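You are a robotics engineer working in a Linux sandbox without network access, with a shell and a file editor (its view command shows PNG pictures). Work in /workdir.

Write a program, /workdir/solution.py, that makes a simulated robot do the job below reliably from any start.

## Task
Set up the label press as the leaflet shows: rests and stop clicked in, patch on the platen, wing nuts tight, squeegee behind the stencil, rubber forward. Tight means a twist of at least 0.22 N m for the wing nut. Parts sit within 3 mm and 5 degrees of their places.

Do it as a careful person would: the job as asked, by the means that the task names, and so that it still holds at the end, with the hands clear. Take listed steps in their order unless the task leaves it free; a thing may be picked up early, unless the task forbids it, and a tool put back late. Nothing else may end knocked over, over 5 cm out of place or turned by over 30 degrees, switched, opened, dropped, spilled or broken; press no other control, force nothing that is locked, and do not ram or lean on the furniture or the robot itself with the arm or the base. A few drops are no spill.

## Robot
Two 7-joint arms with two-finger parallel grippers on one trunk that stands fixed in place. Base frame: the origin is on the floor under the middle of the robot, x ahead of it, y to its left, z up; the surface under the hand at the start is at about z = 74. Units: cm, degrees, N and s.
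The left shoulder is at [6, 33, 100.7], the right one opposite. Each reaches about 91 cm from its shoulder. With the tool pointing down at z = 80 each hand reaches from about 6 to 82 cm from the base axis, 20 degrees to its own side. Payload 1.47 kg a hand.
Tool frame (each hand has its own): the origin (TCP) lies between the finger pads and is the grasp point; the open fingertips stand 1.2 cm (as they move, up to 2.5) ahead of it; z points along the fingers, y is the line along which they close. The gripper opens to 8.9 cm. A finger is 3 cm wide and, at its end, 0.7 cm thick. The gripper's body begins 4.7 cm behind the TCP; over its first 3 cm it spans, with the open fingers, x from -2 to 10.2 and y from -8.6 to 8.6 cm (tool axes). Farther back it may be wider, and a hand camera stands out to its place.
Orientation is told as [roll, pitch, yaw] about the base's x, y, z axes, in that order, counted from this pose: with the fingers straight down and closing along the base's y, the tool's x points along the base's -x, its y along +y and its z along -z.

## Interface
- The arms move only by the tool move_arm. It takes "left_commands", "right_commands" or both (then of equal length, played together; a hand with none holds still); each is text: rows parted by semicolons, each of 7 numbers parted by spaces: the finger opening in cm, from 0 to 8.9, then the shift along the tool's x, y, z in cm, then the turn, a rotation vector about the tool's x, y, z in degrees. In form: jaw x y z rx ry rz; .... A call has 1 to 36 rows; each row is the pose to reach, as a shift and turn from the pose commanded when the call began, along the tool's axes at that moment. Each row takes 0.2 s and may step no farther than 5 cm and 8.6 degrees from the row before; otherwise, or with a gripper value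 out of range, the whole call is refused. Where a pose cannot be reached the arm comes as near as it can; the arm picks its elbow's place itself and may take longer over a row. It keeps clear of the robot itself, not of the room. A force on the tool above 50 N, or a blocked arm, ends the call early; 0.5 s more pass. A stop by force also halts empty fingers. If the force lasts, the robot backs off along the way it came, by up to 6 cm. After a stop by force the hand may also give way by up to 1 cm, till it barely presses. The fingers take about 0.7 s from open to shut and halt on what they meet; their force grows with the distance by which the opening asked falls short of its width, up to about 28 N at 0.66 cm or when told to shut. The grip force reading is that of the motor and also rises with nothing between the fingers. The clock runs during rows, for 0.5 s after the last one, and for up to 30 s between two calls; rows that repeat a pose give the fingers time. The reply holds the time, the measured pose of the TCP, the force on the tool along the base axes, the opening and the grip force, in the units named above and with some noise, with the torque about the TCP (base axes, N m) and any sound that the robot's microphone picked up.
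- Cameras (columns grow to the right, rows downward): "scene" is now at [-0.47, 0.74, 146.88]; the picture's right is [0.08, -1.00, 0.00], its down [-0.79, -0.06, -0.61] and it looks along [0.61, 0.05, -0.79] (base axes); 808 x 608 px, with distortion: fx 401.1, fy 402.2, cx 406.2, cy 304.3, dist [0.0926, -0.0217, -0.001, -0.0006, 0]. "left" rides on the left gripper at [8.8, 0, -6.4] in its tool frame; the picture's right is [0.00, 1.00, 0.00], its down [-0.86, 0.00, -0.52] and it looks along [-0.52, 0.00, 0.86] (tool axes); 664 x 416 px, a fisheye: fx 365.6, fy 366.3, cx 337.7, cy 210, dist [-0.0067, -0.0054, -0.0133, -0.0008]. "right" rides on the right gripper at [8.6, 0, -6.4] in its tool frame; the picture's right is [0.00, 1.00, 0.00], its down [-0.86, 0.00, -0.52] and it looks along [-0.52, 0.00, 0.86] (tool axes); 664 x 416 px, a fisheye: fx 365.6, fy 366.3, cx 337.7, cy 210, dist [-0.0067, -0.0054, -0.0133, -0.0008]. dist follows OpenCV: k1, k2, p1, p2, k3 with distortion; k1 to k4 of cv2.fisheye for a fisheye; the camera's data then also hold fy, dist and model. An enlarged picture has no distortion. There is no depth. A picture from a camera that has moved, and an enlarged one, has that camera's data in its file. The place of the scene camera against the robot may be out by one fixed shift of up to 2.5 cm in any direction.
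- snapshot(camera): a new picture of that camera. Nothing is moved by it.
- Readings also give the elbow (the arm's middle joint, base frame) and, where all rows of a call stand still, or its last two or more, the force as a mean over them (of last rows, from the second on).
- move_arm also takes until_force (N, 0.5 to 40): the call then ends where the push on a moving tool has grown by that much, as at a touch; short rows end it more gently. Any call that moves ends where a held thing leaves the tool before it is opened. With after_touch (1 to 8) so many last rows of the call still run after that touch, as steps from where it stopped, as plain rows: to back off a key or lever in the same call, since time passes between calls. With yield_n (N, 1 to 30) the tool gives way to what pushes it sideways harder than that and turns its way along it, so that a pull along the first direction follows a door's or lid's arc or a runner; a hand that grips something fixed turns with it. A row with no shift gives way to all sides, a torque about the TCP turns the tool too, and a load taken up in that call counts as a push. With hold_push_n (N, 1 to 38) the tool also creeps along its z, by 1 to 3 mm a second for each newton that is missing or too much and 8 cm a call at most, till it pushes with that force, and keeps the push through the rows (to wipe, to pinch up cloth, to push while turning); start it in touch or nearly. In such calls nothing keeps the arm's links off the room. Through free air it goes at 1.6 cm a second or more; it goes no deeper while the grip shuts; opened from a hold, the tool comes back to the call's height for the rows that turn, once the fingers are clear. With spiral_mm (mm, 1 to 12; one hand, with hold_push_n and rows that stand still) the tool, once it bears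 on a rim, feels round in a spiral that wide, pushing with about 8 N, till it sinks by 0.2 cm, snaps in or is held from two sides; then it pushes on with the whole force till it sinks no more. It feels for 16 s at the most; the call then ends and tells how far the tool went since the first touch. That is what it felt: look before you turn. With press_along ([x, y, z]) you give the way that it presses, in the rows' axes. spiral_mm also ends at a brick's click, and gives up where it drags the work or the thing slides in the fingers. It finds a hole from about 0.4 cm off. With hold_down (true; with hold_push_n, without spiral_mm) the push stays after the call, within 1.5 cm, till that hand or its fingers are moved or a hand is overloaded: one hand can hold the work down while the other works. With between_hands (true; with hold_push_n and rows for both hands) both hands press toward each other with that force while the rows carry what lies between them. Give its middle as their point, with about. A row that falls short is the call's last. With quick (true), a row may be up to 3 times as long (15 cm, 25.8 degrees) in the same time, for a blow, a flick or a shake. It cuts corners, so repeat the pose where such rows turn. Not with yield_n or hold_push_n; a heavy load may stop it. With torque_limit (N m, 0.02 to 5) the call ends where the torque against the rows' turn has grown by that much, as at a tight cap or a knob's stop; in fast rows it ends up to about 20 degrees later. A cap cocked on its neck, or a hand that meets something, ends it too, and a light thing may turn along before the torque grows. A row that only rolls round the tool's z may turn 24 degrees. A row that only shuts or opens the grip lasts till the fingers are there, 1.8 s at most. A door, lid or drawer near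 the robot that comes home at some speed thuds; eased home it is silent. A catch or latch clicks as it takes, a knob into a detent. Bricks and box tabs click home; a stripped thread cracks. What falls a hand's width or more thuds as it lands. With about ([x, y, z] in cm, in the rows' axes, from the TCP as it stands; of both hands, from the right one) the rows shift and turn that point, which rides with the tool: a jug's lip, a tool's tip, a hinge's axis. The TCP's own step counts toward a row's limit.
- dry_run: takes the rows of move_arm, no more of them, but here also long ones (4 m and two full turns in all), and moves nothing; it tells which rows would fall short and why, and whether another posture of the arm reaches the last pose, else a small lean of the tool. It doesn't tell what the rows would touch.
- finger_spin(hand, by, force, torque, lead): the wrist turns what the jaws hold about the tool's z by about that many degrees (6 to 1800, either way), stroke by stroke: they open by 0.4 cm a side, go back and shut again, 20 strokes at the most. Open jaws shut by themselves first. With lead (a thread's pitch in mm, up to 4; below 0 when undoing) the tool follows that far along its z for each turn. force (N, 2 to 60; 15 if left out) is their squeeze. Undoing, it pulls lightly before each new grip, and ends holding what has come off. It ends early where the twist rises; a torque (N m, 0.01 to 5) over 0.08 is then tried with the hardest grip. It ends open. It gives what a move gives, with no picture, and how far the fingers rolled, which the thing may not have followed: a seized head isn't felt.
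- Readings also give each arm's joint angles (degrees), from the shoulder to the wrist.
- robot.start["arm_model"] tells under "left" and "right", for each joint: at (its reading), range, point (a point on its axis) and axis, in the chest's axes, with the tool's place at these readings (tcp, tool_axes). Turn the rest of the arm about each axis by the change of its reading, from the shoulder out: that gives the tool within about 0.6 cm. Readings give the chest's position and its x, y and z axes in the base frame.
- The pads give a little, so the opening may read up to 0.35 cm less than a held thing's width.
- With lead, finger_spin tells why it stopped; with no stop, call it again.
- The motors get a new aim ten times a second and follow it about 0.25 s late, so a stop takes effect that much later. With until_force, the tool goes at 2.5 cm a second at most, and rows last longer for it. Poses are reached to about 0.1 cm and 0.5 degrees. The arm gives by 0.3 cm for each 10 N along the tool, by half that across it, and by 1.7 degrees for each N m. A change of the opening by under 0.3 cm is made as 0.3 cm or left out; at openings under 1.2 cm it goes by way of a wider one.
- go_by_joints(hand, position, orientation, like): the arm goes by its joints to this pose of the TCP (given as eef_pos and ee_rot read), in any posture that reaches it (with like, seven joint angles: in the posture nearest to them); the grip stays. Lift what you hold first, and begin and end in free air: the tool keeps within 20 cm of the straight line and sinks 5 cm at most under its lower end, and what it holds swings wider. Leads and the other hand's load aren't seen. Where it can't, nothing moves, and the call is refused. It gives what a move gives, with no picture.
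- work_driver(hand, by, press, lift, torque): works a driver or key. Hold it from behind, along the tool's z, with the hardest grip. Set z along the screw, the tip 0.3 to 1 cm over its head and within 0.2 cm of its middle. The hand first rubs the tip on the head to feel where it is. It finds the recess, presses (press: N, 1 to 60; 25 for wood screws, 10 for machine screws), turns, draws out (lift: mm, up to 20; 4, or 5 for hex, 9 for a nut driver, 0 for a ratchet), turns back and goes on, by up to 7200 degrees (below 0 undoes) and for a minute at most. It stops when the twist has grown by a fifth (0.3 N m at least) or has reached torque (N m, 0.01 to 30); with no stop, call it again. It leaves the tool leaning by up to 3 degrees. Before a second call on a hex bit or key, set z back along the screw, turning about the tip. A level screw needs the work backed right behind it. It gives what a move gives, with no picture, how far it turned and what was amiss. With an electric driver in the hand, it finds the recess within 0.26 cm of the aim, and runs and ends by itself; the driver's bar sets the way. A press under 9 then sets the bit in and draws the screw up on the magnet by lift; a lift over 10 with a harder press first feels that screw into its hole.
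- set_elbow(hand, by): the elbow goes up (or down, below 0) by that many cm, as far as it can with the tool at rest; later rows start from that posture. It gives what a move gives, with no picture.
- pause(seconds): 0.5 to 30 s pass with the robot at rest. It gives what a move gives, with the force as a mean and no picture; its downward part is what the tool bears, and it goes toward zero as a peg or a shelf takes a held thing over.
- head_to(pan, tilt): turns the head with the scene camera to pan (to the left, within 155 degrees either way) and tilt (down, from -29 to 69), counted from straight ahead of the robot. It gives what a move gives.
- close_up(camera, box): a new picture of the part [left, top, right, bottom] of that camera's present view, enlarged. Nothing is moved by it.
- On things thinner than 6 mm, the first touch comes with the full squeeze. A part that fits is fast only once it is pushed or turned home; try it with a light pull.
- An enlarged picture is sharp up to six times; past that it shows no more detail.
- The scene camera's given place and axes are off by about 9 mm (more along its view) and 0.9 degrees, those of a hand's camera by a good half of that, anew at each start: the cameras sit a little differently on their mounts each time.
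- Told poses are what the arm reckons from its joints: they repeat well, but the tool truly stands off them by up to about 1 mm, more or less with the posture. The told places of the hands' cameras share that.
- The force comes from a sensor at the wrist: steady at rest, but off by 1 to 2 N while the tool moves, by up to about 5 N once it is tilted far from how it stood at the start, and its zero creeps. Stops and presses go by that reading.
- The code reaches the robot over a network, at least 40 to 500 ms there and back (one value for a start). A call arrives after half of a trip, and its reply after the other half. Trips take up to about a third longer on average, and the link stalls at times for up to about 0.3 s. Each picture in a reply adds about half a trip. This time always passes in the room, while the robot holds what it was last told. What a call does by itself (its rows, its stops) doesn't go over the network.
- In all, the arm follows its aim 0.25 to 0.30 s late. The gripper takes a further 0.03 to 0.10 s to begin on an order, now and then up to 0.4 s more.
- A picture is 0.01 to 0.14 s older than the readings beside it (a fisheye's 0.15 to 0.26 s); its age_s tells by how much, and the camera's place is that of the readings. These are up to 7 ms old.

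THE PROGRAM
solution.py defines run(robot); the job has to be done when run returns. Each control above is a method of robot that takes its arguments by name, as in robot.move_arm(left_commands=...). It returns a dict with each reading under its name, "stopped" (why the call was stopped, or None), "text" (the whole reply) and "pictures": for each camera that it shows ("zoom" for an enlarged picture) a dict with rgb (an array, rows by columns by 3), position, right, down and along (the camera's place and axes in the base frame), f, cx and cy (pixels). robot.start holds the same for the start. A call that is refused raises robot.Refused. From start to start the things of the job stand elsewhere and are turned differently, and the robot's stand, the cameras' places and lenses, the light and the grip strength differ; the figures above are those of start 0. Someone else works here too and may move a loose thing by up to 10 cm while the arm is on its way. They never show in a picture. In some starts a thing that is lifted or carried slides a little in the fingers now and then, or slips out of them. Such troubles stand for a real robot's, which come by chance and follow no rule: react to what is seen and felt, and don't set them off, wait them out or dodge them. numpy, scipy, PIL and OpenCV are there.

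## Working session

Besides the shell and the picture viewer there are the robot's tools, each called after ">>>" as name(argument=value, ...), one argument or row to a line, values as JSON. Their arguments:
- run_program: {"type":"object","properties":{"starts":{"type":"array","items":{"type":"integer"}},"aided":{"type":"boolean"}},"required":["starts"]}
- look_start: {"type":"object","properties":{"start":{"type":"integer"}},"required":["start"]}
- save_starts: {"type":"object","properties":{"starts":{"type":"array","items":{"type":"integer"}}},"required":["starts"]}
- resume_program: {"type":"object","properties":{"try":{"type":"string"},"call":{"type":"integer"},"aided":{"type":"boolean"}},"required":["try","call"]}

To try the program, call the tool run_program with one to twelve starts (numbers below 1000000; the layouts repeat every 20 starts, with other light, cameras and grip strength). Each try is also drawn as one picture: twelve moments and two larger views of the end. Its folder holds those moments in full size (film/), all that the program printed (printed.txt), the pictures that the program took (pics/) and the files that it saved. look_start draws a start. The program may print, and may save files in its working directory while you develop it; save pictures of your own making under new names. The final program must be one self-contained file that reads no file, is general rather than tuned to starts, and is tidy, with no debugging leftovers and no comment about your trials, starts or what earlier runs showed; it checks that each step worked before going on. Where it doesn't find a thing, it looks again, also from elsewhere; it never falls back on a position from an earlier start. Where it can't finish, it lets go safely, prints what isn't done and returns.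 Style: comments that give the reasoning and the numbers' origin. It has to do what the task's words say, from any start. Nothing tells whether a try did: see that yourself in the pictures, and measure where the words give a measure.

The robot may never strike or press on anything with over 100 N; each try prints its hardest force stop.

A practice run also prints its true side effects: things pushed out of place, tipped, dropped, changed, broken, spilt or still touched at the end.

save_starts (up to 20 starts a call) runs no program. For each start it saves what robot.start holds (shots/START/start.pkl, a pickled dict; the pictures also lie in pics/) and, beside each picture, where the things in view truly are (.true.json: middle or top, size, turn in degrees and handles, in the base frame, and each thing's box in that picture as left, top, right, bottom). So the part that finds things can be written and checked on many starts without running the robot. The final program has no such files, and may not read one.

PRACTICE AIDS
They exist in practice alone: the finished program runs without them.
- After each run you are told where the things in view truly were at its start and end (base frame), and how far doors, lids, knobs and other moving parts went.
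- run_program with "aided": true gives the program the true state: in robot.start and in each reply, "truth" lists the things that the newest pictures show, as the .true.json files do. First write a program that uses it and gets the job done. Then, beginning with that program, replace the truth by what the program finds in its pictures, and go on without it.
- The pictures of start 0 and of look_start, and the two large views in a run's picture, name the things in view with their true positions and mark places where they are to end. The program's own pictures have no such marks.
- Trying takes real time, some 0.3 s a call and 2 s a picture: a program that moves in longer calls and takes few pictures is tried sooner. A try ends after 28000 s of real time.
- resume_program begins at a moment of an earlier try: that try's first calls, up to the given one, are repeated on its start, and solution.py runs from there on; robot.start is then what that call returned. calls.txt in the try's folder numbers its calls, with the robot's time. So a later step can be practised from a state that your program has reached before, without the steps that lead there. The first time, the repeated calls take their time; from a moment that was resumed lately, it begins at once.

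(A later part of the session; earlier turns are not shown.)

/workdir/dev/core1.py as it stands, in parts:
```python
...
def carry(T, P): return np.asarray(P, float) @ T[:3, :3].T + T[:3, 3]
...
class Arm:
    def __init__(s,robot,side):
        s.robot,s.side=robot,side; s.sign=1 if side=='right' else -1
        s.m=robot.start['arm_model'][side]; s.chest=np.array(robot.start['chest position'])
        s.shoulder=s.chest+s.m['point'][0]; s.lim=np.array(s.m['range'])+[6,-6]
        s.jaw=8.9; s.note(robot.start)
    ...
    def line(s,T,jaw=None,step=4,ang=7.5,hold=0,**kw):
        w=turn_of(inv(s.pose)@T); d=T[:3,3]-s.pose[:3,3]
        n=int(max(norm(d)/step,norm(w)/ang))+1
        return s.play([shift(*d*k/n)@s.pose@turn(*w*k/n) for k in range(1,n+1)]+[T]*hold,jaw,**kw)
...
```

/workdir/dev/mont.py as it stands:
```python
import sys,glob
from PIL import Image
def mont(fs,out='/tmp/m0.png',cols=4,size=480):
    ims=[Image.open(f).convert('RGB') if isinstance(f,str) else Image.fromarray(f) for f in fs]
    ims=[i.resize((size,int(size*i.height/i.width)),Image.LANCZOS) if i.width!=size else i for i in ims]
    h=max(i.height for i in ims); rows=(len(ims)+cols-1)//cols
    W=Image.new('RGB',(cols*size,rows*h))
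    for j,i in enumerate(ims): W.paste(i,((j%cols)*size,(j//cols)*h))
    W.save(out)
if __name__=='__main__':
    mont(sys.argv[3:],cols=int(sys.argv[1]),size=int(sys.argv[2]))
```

```bash
cd /workdir/runs; d=$(ls -d *_start2 | tail -1); cut -c1-260 $d/log.txt; cd ../dev; cat > /tmp/h.py <<E
from core1 import *
from mont import mont
L=pickle.load(open('../runs/$d/log.pkl','rb'))
ims=[]
for k,l in enumerate(L):
    p=l['pic']; res=.03
    zs=np.arange(-24,5,res); us=np.arange(-12,12,res); U,Z=np.meshgrid(us,zs,indexing='ij')
    Q=np.c_[0*U.ravel(),U.ravel(),Z.ravel()] if k<2 else np.c_[U.ravel(),0*U.ravel(),Z.ravel()]
    d=carry(l['pose'],Q)-p['position']; u=p['cx']+p['f']*(d@p['right'])/(d@p['along']); v=p['cy']+p['f']*(d@p['down'])/(d@p['along'])
    im=cv2.remap(p['rgb'],u.reshape(U.shape).astype('f'),v.reshape(U.shape).astype('f'),1)
    im=(255*(im/255.)**.6).astype('uint8')
    for z in range(-24,5,2): cv2.line(im,(int((z+24)/res),0),(int((z+24)/res),800),(255,255,0) if z else (255,0,0),1); cv2.putText(im,str(z),(int((z+24)/res)+2,14),0,.5,(255,0,0),1)
    for z in range(-12,12,2): cv2.line(im,(0,int((z+12)/res)),(1000,int((z+12)/res)),(255,255,0) if z else (255,0,0),1); cv2.putText(im,str(z),(2,int((z+12)/res)-2),0,.5,(255,0,0),1)
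    ims.append(im)
mont(ims[:3],cols=2,size=900)
E
PYTHONPATH=. python3 /tmp/h.py
```

```text
jump right dq [98. 15. 43. 30. 22.  6. 16.] dt 2.8 like [ -22.  -50.   -0.  151.   -0.   79. -157.] got [ -19.  -50.   -2.  151.   -2.   79. -155.] err [-0.04 -0.03 -0.01]
jump left dq [ 40.  11.  47.  33. 123.   0.  16.] dt 8.8 like [  -2.  -26.   34.  151.  120.   76. -169.] got [  -0.  -26.   33.  151.  119.   75. -169.] err [0.02 0.01 0.03]
 left t 8.8 [ 32.1   -7.05 109.06] [-90.0, 50.0, -0.1] F [-0.1 -0.2 -0.6] M [-0.1, -0.02, 0.03] gap 8.88 0.0 q [  -0.  -26.   33.  151.  119.   75. -169.] stop None
 left t 10.6 [ 32.08  -7.07 109.06] [-90.0, 50.0, -0.1] F [-0.1 -0.3 -0.6] M [-0.1, -0.01, 0.03] gap 8.88 0.0 q [  -0.  -26.   33.  151.  119.   75. -169.] stop None
 left t 13.1 [ 32.08  -7.07 109.06] [-90.0, 49.9, -0.1] F [ 0.  -0.2 -0.7] M [-0.12, -0.01, 0.01] gap 2.96 0.0 q [  -0.  -26.   33.  151.  119.   75. -169.] stop None
jump left dq [ 52.  99.  80.  14.  12.  78. 206.] dt 5.5 like [ 127.  -72.  -85.  156.  -38.  -19. -169.] got [-52.  73. 113. 137. 131.  -3.  37.] err [ 0.03 -0.01  0.  ]
 left t 18.6 [ 32.11  -7.07 109.03] [-90.0, -40.1, -0.1] F [ 0.4 -0.2 -0.7] M [-0.11, 0.0, -0.03] gap 2.96 0.0 q [-52.  73. 113. 137. 131.  -3.  37.] stop None
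 left t 20.7 [ 32.08  -7.08 109.04] [-90.0, -40.1, -0.2] F [ 0.  -0.2 -0.6] M [-0.1, 0.0, 0.02] gap 8.88 0.1 q [-52.  73. 113. 137. 131.  -3.  37.] stop None
 left t 23.1 [ 32.08  -7.08 109.04] [-90.0, -40.1, -0.2] F [-0.1 -0.2 -0.6] M [-0.11, 0.0, 0.03] gap 2.96 0.0 q [-52.  73. 113. 137. 131.  -3.  37.] stop None
jump left dq [ 68. 106. 115.  13. 132.  66. 171.] dt 4.5 like [  15.  -33.    0.  150.   -0.   63. -135.] got [  17.  -33.   -1.  150.   -1.   63. -134.] err [0.   0.05 0.  ]
jump right dq [ 4. 24.  1.  3.  1. 26.  4.] dt 26.3 like [ -17.  -26.   -0.  153.   -0.   53. -152.] got [ -16.  -26.   -1.  153.   -1.   53. -151.] err [ 0.02  0.02 -0.05]
touch 8.9 right t 36.7 [ 36.1  -42.05  75.23] [0.0, -0.2, -45.2] F [-0.3  0.2  0.5] M [-0.02, -0.03, 0.0] gap 8.88 0.2 q [ -14.    1.   -3.  161.   -0.   18. -151.] stop stopped in row 13 (right hand): the force on the tool changed by as much as was asked; the

touch 7.0 right t 41.0 [ 35.96 -41.99  75.9 ] [0.0, -0.1, -44.8] F [0.4 0.1 0.3] M [0.0, 0.05, 0.0] gap 6.99 0.0 q [ -14.   -1.   -3.  161.   -0.   20. -152.] stop stopped in row 10 (right hand): the force on the tool changed by as much as was asked; the comma
['time_s: 41.0', 'left_eef_pos: [35.02, 25.02, 94.99]']
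touch 5.6 right t 45.0 [ 35.98 -41.95  76.19] [0.0, 0.0, -45.2] F [0.5 0.  0.9] M [-0.01, 0.06, 0.01] gap 5.59 0.2 q [ -14.   -2.   -3.  161.   -0.   21. -151.] stop stopped in row 8 (right hand): the force on the tool changed by as much as was asked; the comm

touch 4.2 right t 48.7 [ 36.02 -42.08  76.39] [0.0, 0.0, -44.7] F [ 0.  -0.3  0.3] M [0.04, 0.01, 0.0] gap 4.22 0.1 q [ -14.   -2.   -3.  161.   -0.   21. -152.] stop stopped in row 7 (right hand): the force on the tool changed by as much as was asked; the com

touch 2.4 right t 52.3 [ 36.01 -41.97  76.54] [0.0, 0.0, -45.2] F [0.  0.1 0.4] M [-0.01, 0.0, 0.0] gap 2.41 0.1 q [ -14.   -3.   -3.  161.   -0.   22. -151.] stop stopped in row 6 (right hand): the force on the tool changed by as much as was asked; the comman

touch 1.0 right t 55.9 [ 36.   -41.98  76.53] [0.0, 0.0, -45.2] F [0.2 0.1 0.4] M [-0.02, 0.05, 0.0] gap 1.0 0.0 q [ -14.   -3.   -3.  161.   -0.   22. -151.] stop stopped in row 6 (right hand): the force on the tool changed by as much as was asked; the comman

touch 0.0 right t 59.6 [ 35.96 -42.08  76.46] [-0.1, 0.1, -44.7] F [ 0.  -0.5  0.9] M [0.09, 0.04, 0.0] gap 0.0 22.4 q [ -14.   -2.   -3.  161.   -0.   22. -152.] stop stopped in row 6 (right hand): the force on the tool changed by as much as was asked; the co
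Traceback (most recent call last):
  File "/tmp/h.py", line 1, in <module>
    from core1 import *
  File "/workdir/dev/core1.py", line 1, in <module>
    import cv2, pickle, sys
ModuleNotFoundError: No module named 'cv2'
```

View /tmp/m0.png

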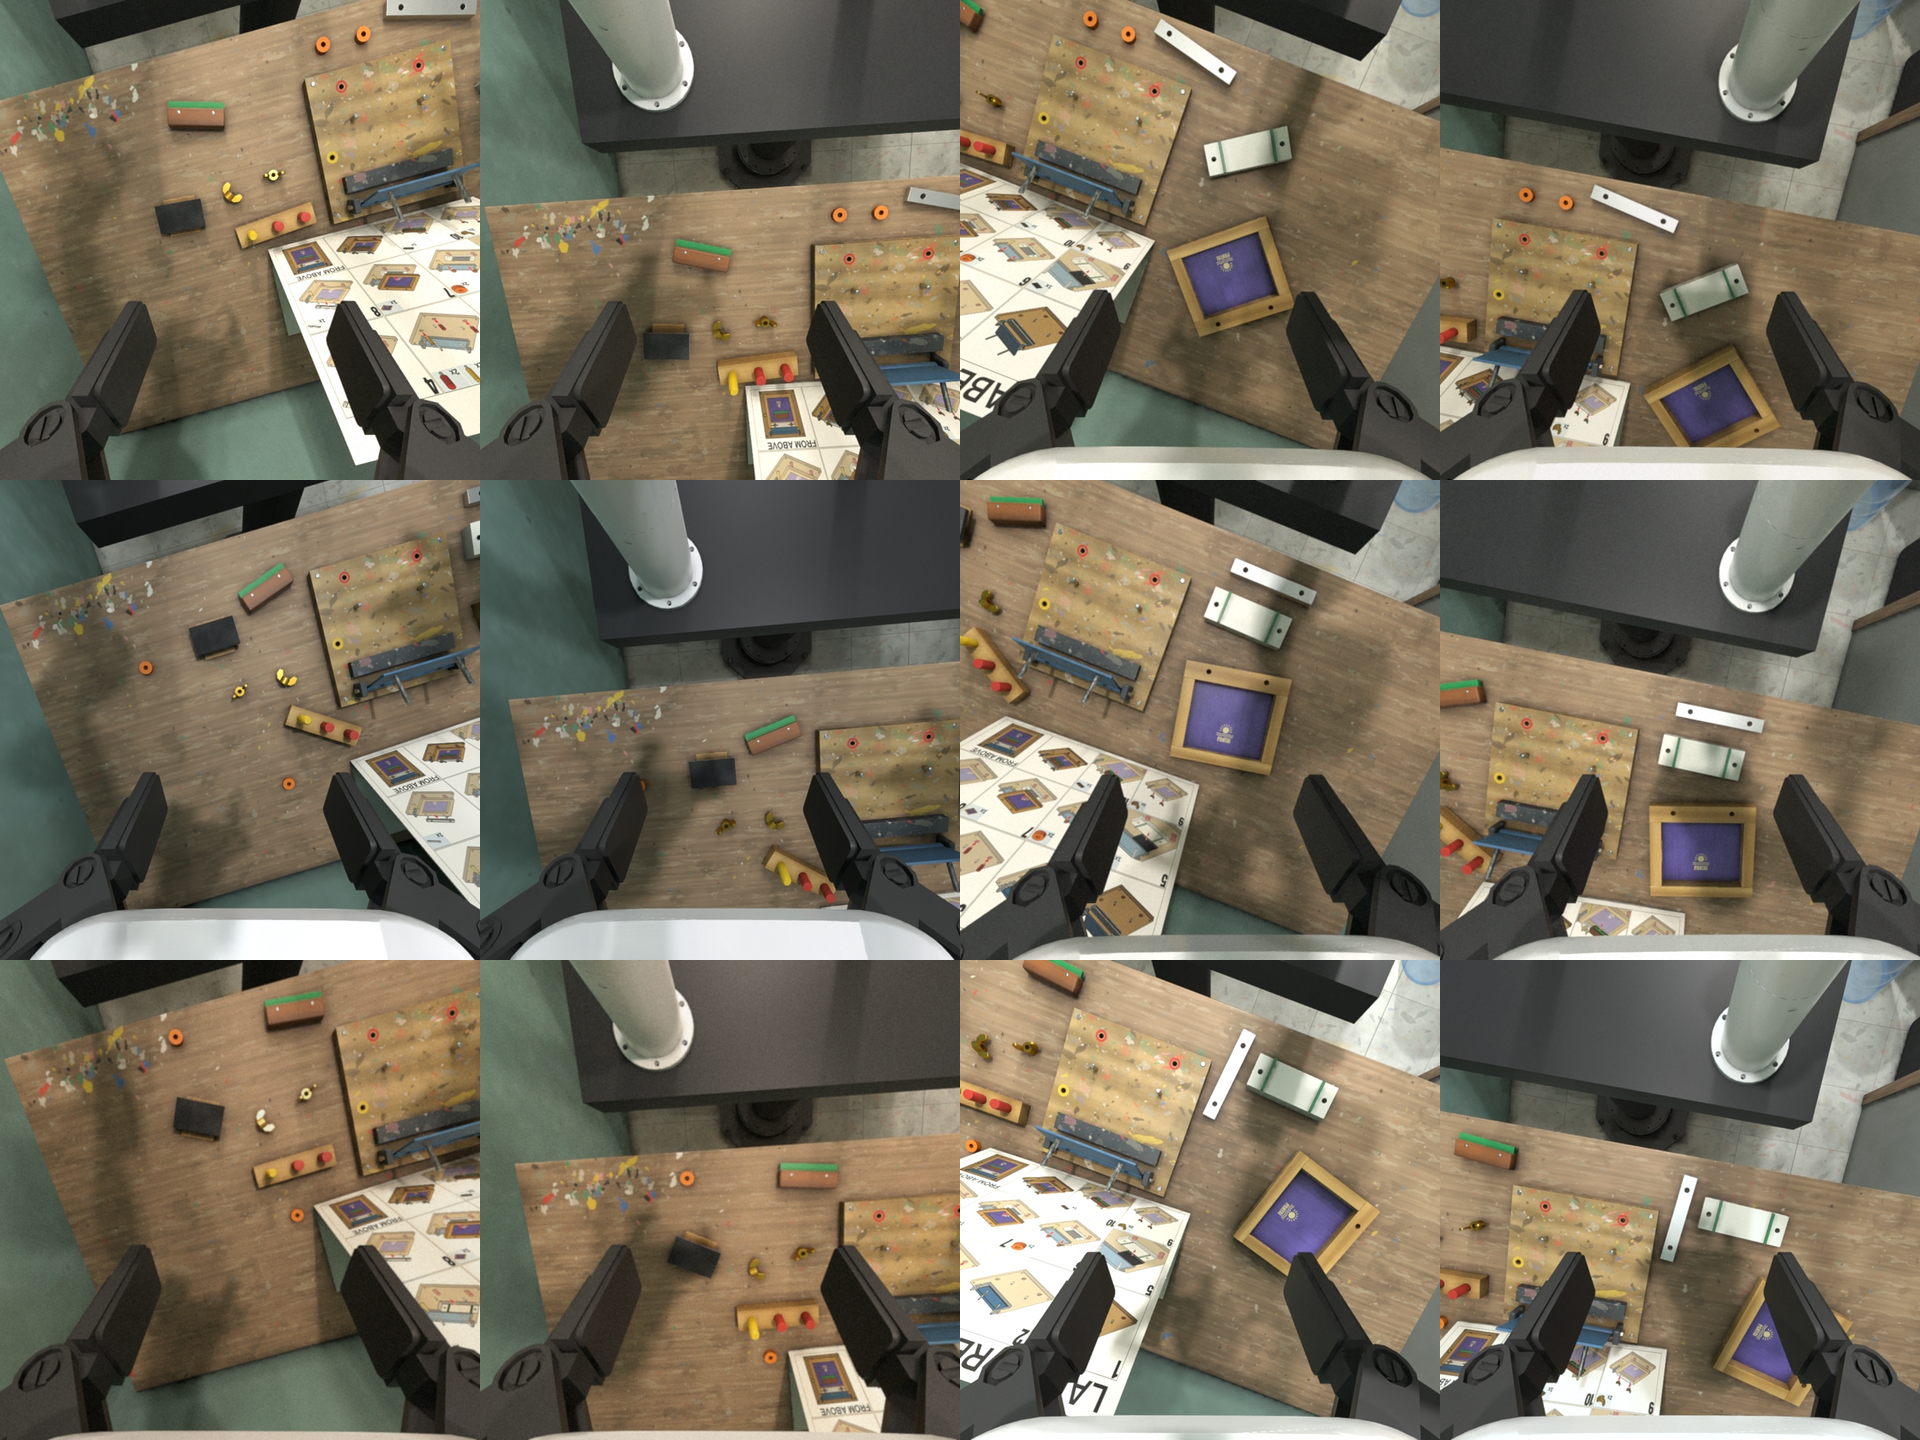

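```bash
cd /workdir; ls; ls dev src runs; cat dev/core1.py; cat /tmp/h.py
```

```text
dev
pics
runs
shots
solution.py
src
start0
dev:
ba.py
ba2.py
base0.py
core1.py
e1.py
e2.py
mont.py

runs:
002_start2
003_start2
005_start2
006_start2
006_start23
007_start0
007_start10
007_start13
007_start16
007_start17
007_start6
007_start65
007_start9
008_start2

src:
import cv2, pickle, sys
import numpy as np
from scipy.optimize import least_squares
from scipy.spatial import ConvexHull
from scipy.spatial.transform import Rotation
np.set_printoptions(precision=2,suppress=True,linewidth=200)
def shift(x=0.0, y=0.0, z=0.0):
    T = np.eye(4); T[:3, 3] = x, y, z
    return T
def turn(x=0.0, y=0.0, z=0.0):
    T = np.eye(4); T[:3, :3] = cv2.Rodrigues(np.radians([x, y, z]))[0]
    return T
def turn_of(T): return Rotation.from_matrix(T[:3, :3]).as_rotvec(degrees=True)
def carry(T, P): return np.asarray(P, float) @ T[:3, :3].T + T[:3, 3]
inv=np.linalg.inv; norm=np.linalg.norm
DOWN=np.diag([-1.,1,-1,1])
EYE=np.array([8.6,0,-6.4]); GAZE=np.array([-.518,0,.855])
def wrap(a): return (a+180)%360-180
class Arm:
    def __init__(s,robot,side):
        s.robot,s.side=robot,side; s.sign=1 if side=='right' else -1
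        s.m=robot.start['arm_model'][side]; s.chest=np.array(robot.start['chest position'])
        s.shoulder=s.chest+s.m['point'][0]; s.lim=np.array(s.m['range'])+[6,-6]
        s.jaw=8.9; s.note(robot.start)
    def note(s,r):
        s.r=r; s.pose=shift(*r[s.side+'_eef_pos']); s.pose[:3,:3]=Rotation.from_euler('xyz',r[s.side+'_ee_rot'],degrees=True).as_matrix()@DOWN[:3,:3]
        s.q=np.array(r[s.side+'_joint angles']); s.gap=r[s.side+'_finger_gap']; s.force=np.array(r[s.side+'_contact_force'])
        return r
    def chain(s,q):
        T=shift(*s.chest); P=[];A=[]
        for a,p,d in zip(s.m['axis'],s.m['point'],q-s.m['at']):
            P.append(carry(T,p)); A.append(T[:3,:3]@a)
            S=turn(*np.multiply(a,d)); S[:3,3]=p-S[:3,:3]@p; T=T@S
        E=shift(*s.m['tcp']); E[:3,:3]=np.transpose(s.m['tool_axes'])
        return T@E,np.array(P),np.array(A)
    def azimuth(s,p): return np.degrees(np.arctan2(p[1]-s.shoulder[1],p[0]-s.shoulder[0]))
    def twist(s,T):
        M=T[:3,:3]@DOWN[:3,:3]; yaw=np.degrees(np.arctan2(M[1,0]-M[0,1],M[0,0]+M[1,1]))
        return wrap(s.sign*(s.azimuth(T[:3,3])-yaw)-180)
    def ik(s,T,seed=None):
        q=np.array([s.sign*s.azimuth(T[:3,3]),5,0,105,0,75,s.twist(T)]) if seed is None else np.array(seed)
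        for _ in range(60):
            q=np.clip(q,*s.lim.T); now,P,A=s.chain(q)
            e=np.r_[T[:3,3]-now[:3,3],20*np.radians(turn_of(T@inv(now)))]
            if norm(e)<.02: return q
            J=np.vstack([np.cross(A,now[:3,3]-P).T,20*A.T])
            for _ in range(2):
                d=np.degrees(J.T@np.linalg.solve(J@J.T+np.eye(6),e))
                J[:,(q<=s.lim[:,0])&(d<0)|(q>=s.lim[:,1])&(d>0)]=0
            q=q+d*min(1,20/max(abs(d)))
        return None
    def jump(s,T):
        q=s.ik(T)
        if q is None: print('no ik',T[:3,3]); return False
        rpy=Rotation.from_matrix((T@DOWN)[:3,:3]).as_euler('xyz',degrees=True); t=s.r['time_s']; q0=s.q
        try: s.note(s.robot.go_by_joints(hand=s.side,position=T[:3,3].tolist(),orientation=rpy.tolist(),like=q.tolist()))
        except s.robot.Refused as e: print('refused',e); return False
        print('jump',s.side,'dq',abs(s.q-q0).round(),'dt',round(s.r['time_s']-t,1),'like',q.round(),'got',s.q.round(),'err',s.pose[:3,3]-T[:3,3])
        return True
    def play(s,poses,jaw=None,**kw):
        s.jaw=s.jaw if jaw is None else jaw
        for i in range(0,len(poses),20):
            B=inv(s.pose)
            rows='; '.join(' '.join('%.3f'%v for v in (s.jaw,*(B@T)[:3,3],*turn_of(B@T))) for T in poses[i:i+20])
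            r=s.note(s.robot.move_arm(**{s.side+'_commands':rows},**kw))
            if r['stopped']: break
        return r
    def line(s,T,jaw=None,step=4,ang=7.5,hold=0,**kw):
        w=turn_of(inv(s.pose)@T); d=T[:3,3]-s.pose[:3,3]
        n=int(max(norm(d)/step,norm(w)/ang))+1
        return s.play([shift(*d*k/n)@s.pose@turn(*w*k/n) for k in range(1,n+1)]+[T]*hold,jaw,**kw)
    def travel(s,T,z=95):
        if s.pose[2,3]<z-1: s.line(shift(z=z-s.pose[2,3])@s.pose)
        up=max(0,z-T[2,3])
        if not s.jump(shift(z=up)@T): return False
        if up>0: s.line(T,hold=1)
        else: s.note(s.robot.pause(seconds=.5))
        return True
    def view_pose(s,P,dist,tw,pitch):
        T=shift(*P)@turn(z=s.azimuth(P)-s.sign*tw)@turn(y=pitch)@DOWN
        return T@shift(*-(EYE+dist*GAZE))
    def show(s,tag=''):
        print(tag,s.side,'t',s.r['time_s'],s.pose[:3,3],s.r[s.side+'_ee_rot'],'F',s.force,'M',s.r[s.side+'_wrist_torque'],'gap',s.gap,s.r[s.side+'_grasp_force'],'q',s.q.round(),'stop',s.r['stopped'],flush=True)
LOG=[]
def shoot(A,tag,half,uv=(337.7,210)):
    u,v=uv; r=A.robot.close_up(camera=A.side,box=[int(max(0,u-half)),int(max(0,v-half)),int(min(664,u+half)),int(min(416,v+half))])
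    LOG.append(dict(side=A.side,tag=tag,pic=r['pictures']['zoom'],pose=A.pose.copy(),q=A.q.copy(),gap=A.gap)); return r
def dump(name='log.pkl'): pickle.dump(LOG,open(name,'wb'))
from core1 import *
from mont import mont
L=pickle.load(open('../runs/008_start2/log.pkl','rb'))
ims=[]
for k,l in enumerate(L):
    p=l['pic']; res=.03
    zs=np.arange(-24,5,res); us=np.arange(-12,12,res); U,Z=np.meshgrid(us,zs,indexing='ij')
    Q=np.c_[0*U.ravel(),U.ravel(),Z.ravel()] if k<2 else np.c_[U.ravel(),0*U.ravel(),Z.ravel()]
    d=carry(l['pose'],Q)-p['position']; u=p['cx']+p['f']*(d@p['right'])/(d@p['along']); v=p['cy']+p['f']*(d@p['down'])/(d@p['along'])
    im=cv2.remap(p['rgb'],u.reshape(U.shape).astype('f'),v.reshape(U.shape).astype('f'),1)
    im=(255*(im/255.)**.6).astype('uint8')
    for z in range(-24,5,2): cv2.line(im,(int((z+24)/res),0),(int((z+24)/res),800),(255,255,0) if z else (255,0,0),1); cv2.putText(im,str(z),(int((z+24)/res)+2,14),0,.5,(255,0,0),1)
    for z in range(-12,12,2): cv2.line(im,(0,int((z+12)/res)),(1000,int((z+12)/res)),(255,255,0) if z else (255,0,0),1); cv2.putText(im,str(z),(2,int((z+12)/res)-2),0,.5,(255,0,0),1)
    ims.append(im)
mont(ims[:3],cols=2,size=900)
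```

```bash
cd /workdir; cat dev/ba.py; cat dev/e2.py; cat dev/mont.py
```

```text
import pickle,sys,numpy as np,cv2
from scipy.spatial.transform import Rotation as Rot
from scipy.optimize import least_squares
np.set_printoptions(precision=3,suppress=True,linewidth=160)
def rv(v): return Rot.from_rotvec(v,degrees=True).as_matrix()
def cam(pic,m):
    R=Rot.from_matrix(np.stack([pic['right'],pic['down'],pic['along']],1)).as_matrix()
    return pic['position']+R@m[3:6],R@rv(m[:3])
def proj(pic,m,P,d=np.zeros(6)):
    p,R=cam(pic,m); p=p+d[:3]; R=rv(d[3:])@R
    X=(P-p)@R
    return np.c_[pic['cx']+pic['f']*X[:,0]/X[:,2],pic['cy']+pic['f']*X[:,1]/X[:,2]]
def back(pic,m,uv,z):
    p,R=cam(pic,m); d=np.c_[(uv[:,0]-pic['cx'])/pic['f'],(uv[:,1]-pic['cy'])/pic['f'],np.ones(len(uv))]@R.T
    return p+d*((z-p[2])/d[:,2])[:,None]
def ortho(pic,m,x0,x1,y0,y1,z,res):
    xs=np.arange(x1,x0,-res); ys=np.arange(y1,y0,-res)
    X,Y=np.meshgrid(xs,ys,indexing='ij'); P=np.c_[X.ravel(),Y.ravel(),np.full(X.size,z)]
    uv=proj(pic,m,P).reshape(*X.shape,2).astype(np.float32)
    return cv2.remap(pic['rgb'],uv[...,0],uv[...,1],cv2.INTER_LINEAR)
def tracks(pics,m,box,z):
    x0,x1,y0,y1=box; res=.05
    O=[cv2.cvtColor(ortho(p,m,*box,z,res),cv2.COLOR_RGB2GRAY).astype(np.float32) for p in pics]
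    O=[(o+5)/cv2.GaussianBlur(o+5,(0,0),8) for o in O]
    ref=O[0]; obs=[]; k=0; h=24;s=24
    for i in range(h+s,ref.shape[0]-h-s,30):
        for j in range(h+s,ref.shape[1]-h-s,30):
            t=ref[i-h:i+h+1,j-h:j+h+1]; l=[]
            if t.std()<.03: continue
            for n,o in enumerate(O):
                c=cv2.matchTemplate(o[i-h-s:i+h+s+1,j-h-s:j+h+s+1],t,cv2.TM_CCOEFF_NORMED); a,b=np.unravel_index(c.argmax(),c.shape)
                if c.max()<.8 or min(a,b)==0 or max(a,b)==2*s: continue
                f=lambda u,v,w:.5*(u-w)/(u-2*v+w)
                da=a-s+f(c[a-1,b],c[a,b],c[a+1,b]); db=b-s+f(c[a,b-1],c[a,b],c[a,b+1])
                P=np.array([[x1-(i+da)*res,y1-(j+db)*res,z]]); l.append((n,proj(pics[n],m,P)[0]))
            if len(l)>=4: obs+=[(k,n,*uv) for n,uv in l]; k+=1
    return np.array(obs)
def solve(pics,obs,m,z):
    K=obs[:,0].astype(int);N=obs[:,1].astype(int)
    def pts(x):
        P=np.zeros((len(obs),3))
        for n,p in enumerate(pics):
            if (N==n).any(): P[N==n]=back(p,x[:6],obs[N==n,2:],x[6])
        return P
    def res(x):
        P=pts(x); M=np.stack([np.bincount(K,P[:,i])/np.bincount(K) for i in range(2)],1)
        return (P[:,:2]-M[K]).ravel()
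    r=least_squares(res,np.r_[m,z],loss='soft_l1',f_scale=.02)
    e=res(r.x).reshape(-1,2)
    return r.x,[np.r_[np.median(e[N==n],0)*10,e[N==n].std(0)*10,(N==n).sum()] for n in range(len(pics))],pts(r.x),K
if __name__=='__main__':
    for run,box in (('006_start2',(32,49,-1,21)),('006_start23',(37,54,-6,16))):
        L=pickle.load(open(f'../runs/{run}/log.pkl','rb'))
        for side in ('right','left'):
            pics=[l['pic'] for l in L if l['side']==side and l['tag']=='press']
            x=np.r_[np.zeros(6),75.6]
            for it in range(3):
                obs=tracks(pics,x[:6],box,x[6]); x,e,P,K=solve(pics,obs,x[:6],x[6])
            print(run,side,x,len(obs)); print(np.array(e).T.round(2))
            np.save(f'/tmp/m_{run}_{side}.npy',x)
            if run=='006_start2':
                o=np.median([ortho(p,x[:6],28,60,-4,24,x[6],.03) for p in pics],0).astype(np.uint8); cv2.imwrite(f'/tmp/o_{side}.png',o[...,::-1])
def run(robot):
    sys.stdout=open('log.txt','w')
    L=Arm(robot,'left'); R=Arm(robot,'right')
    R.travel(shift(28,-42,100)@turn(z=-45)@DOWN)
    robot.head_to(pan=0,tilt=50)
    pic=robot.snapshot(camera='scene')['pictures']['scene']
    P=pic['position']+50*pic['along']
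    for roll in (0,90):
        T=shift(*P); z=pic['right']; x=-pic['along']; T[:3,:3]=np.c_[x,np.cross(z,x),z]; T=T@turn(z=roll)@shift(z=7)
        L.jump(T); L.show()
        for jaw in (8.9,3.0):
            L.line(L.pose,jaw,hold=4); L.show()
            r=robot.close_up(camera='scene',box=[406-120,304-90,406+120,304+90])
            LOG.append(dict(pic=r['pictures']['zoom'],pose=L.pose.copy(),gap=L.gap))
    L.travel(shift(35,25,95)@turn(z=30)@DOWN)
    L.travel(shift(45,60,80)@turn(z=60)@DOWN@shift(y=0),z=90) if 0 else None
    R.travel(shift(36,-42,80)@turn(z=-45)@DOWN,z=90)
    for jaw in (8.9,7,5.6,4.2,2.4,1,0):
        R.line(shift(36,-42,77.3)@turn(z=-45)@DOWN,jaw,hold=4)
        R.line(shift(z=-3)@R.pose,step=.2,until_force=3); R.show('touch %.1f'%jaw); print(R.r['text'].split('\n')[:2] if jaw==7 else '')
    dump()
import sys,glob
from PIL import Image
def mont(fs,out='/tmp/m0.png',cols=4,size=480):
    ims=[Image.open(f).convert('RGB') if isinstance(f,str) else Image.fromarray(f) for f in fs]
    ims=[i.resize((size,int(size*i.height/i.width)),Image.LANCZOS) if i.width!=size else i for i in ims]
    h=max(i.height for i in ims); rows=(len(ims)+cols-1)//cols
    W=Image.new('RGB',(cols*size,rows*h))
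    for j,i in enumerate(ims): W.paste(i,((j%cols)*size,(j//cols)*h))
    W.save(out)
if __name__=='__main__':
    mont(sys.argv[3:],cols=int(sys.argv[1]),size=int(sys.argv[2]))
```

```bash
cd /workdir/dev; cp /tmp/h.py h.py; python3 h.py; ls ../runs/002_start2/pics ../start0/pics ../pics | head -80; cat ../start0/pics/000_scene*.json | head -50
```

```text
../pics:

../runs/002_start2/pics:
000_left.json
000_left.png
000_right.json
000_right.png
000_scene.json
000_scene.png
005_scene.json
005_scene.png
006_zoom.json
006_zoom.png
007_zoom.json
007_zoom.png
008_zoom.json
008_zoom.png
009_zoom.json
009_zoom.png
010_zoom.json
010_zoom.png
011_zoom.json
011_zoom.png
012_zoom.json
012_zoom.png
013_zoom.json
013_zoom.png
014_zoom.json
014_zoom.png
015_zoom.json
015_zoom.png

../start0/pics:
000_left.json
000_left.png
000_right.json
000_right.png
000_scene.json
000_scene.png
{"position": [-0.47, 0.74, 146.88], "right": [0.076, -0.9971, 0.0], "down": [-0.791, -0.0603, -0.6089], "along": [0.6071, 0.0463, -0.7932], "f": 401.1, "cx": 406.2, "cy": 304.3, "fy": 402.2, "dist": [0.0926, -0.0217, -0.001, -0.0006, 0], "model": "radial", "age_s": 0.047}
```

View /tmp/m0.png

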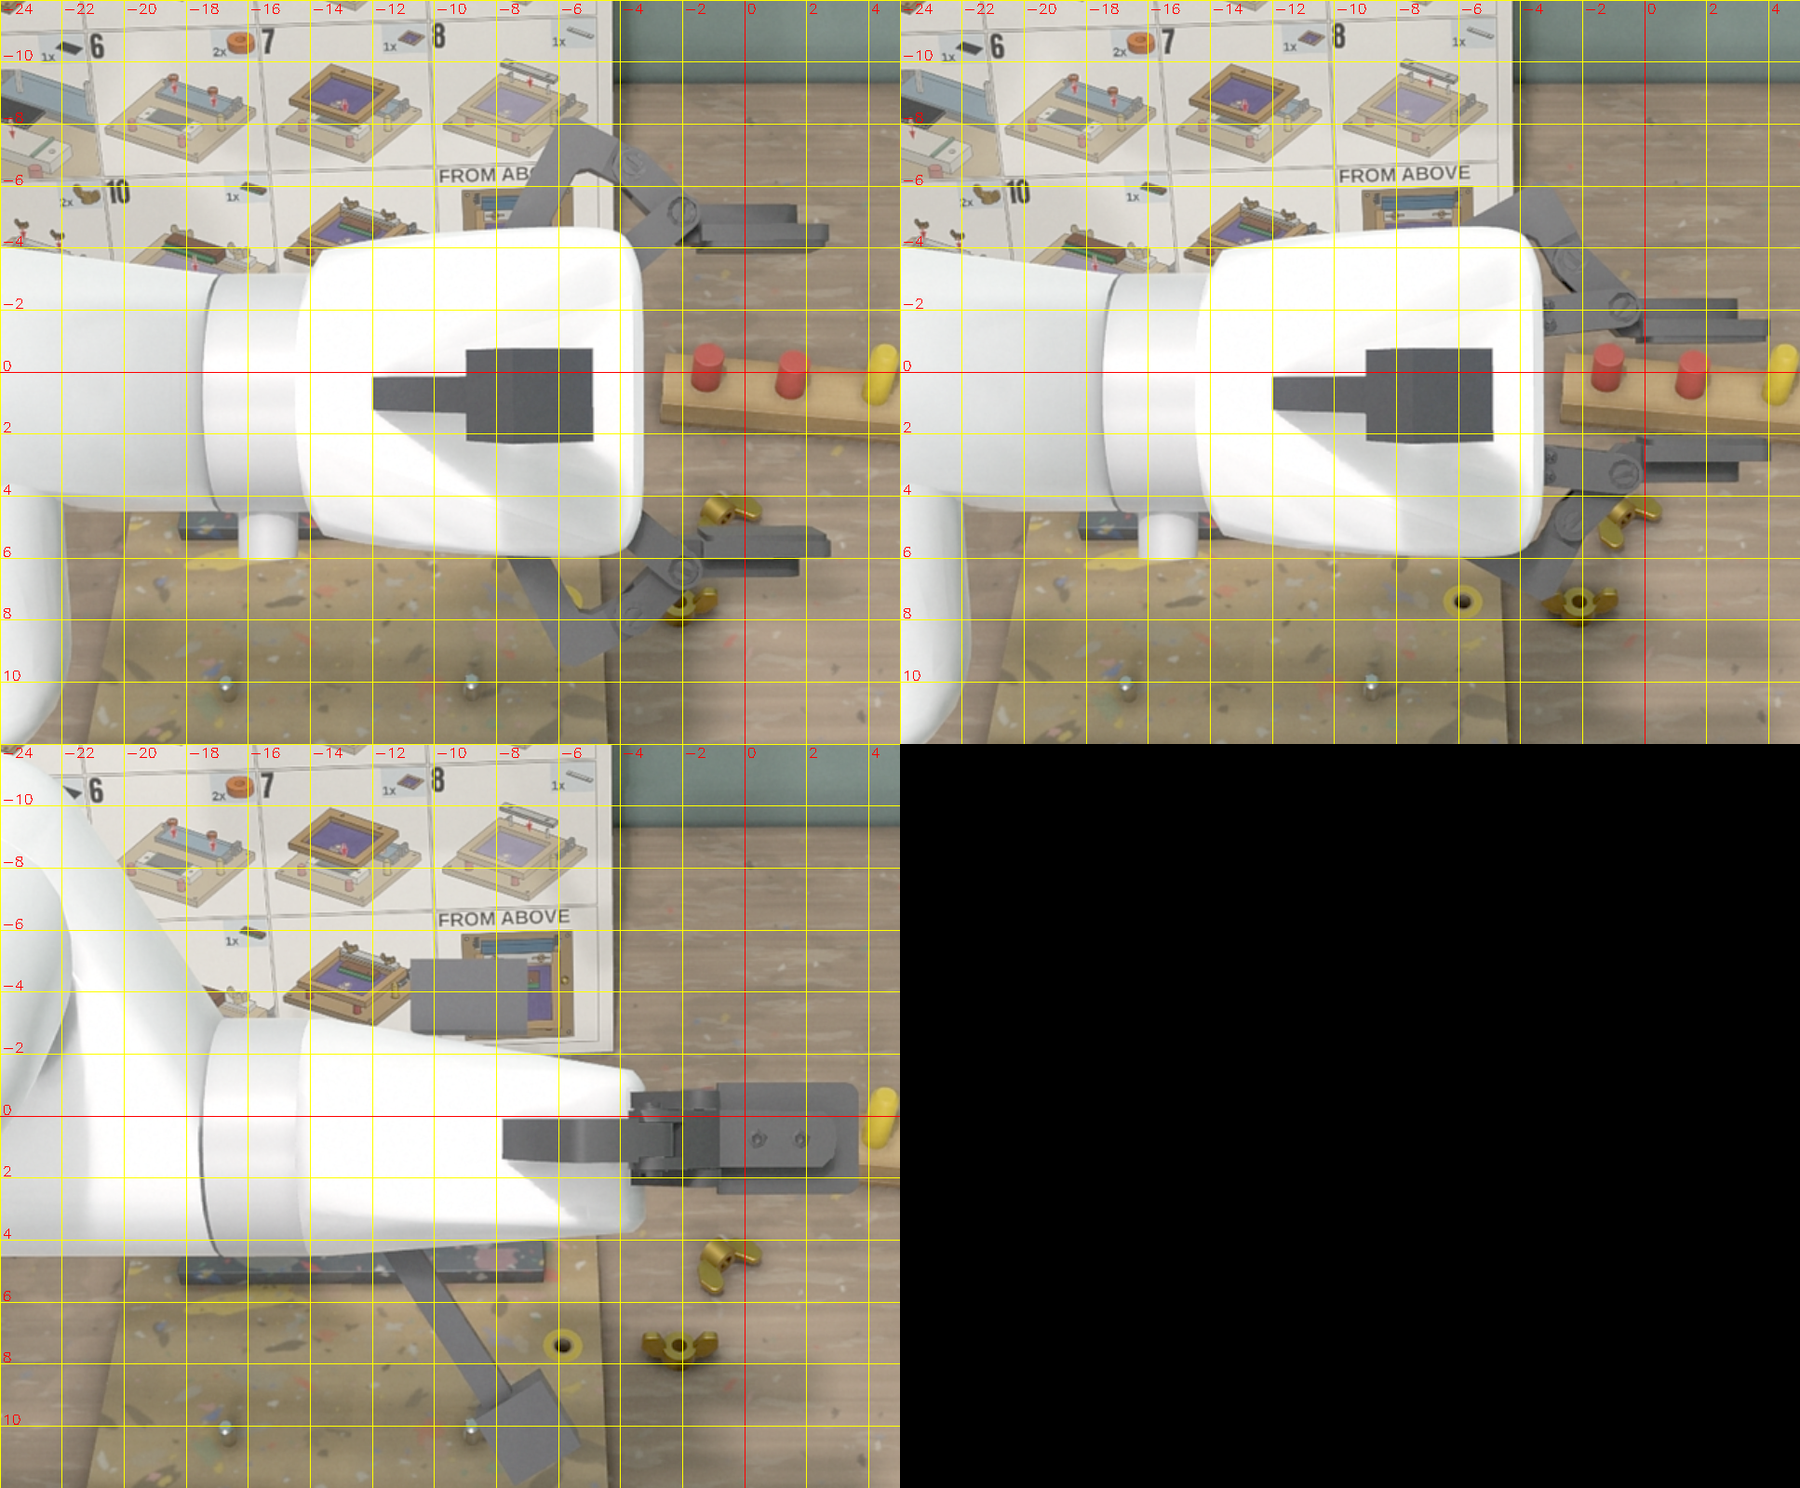

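```bash
cd /workdir
cd dev; python3 mont.py 3 640 ../runs/002_start2/pics/0{07,08,10,11,14,15}_zoom.png
```

```text
(no output)
```

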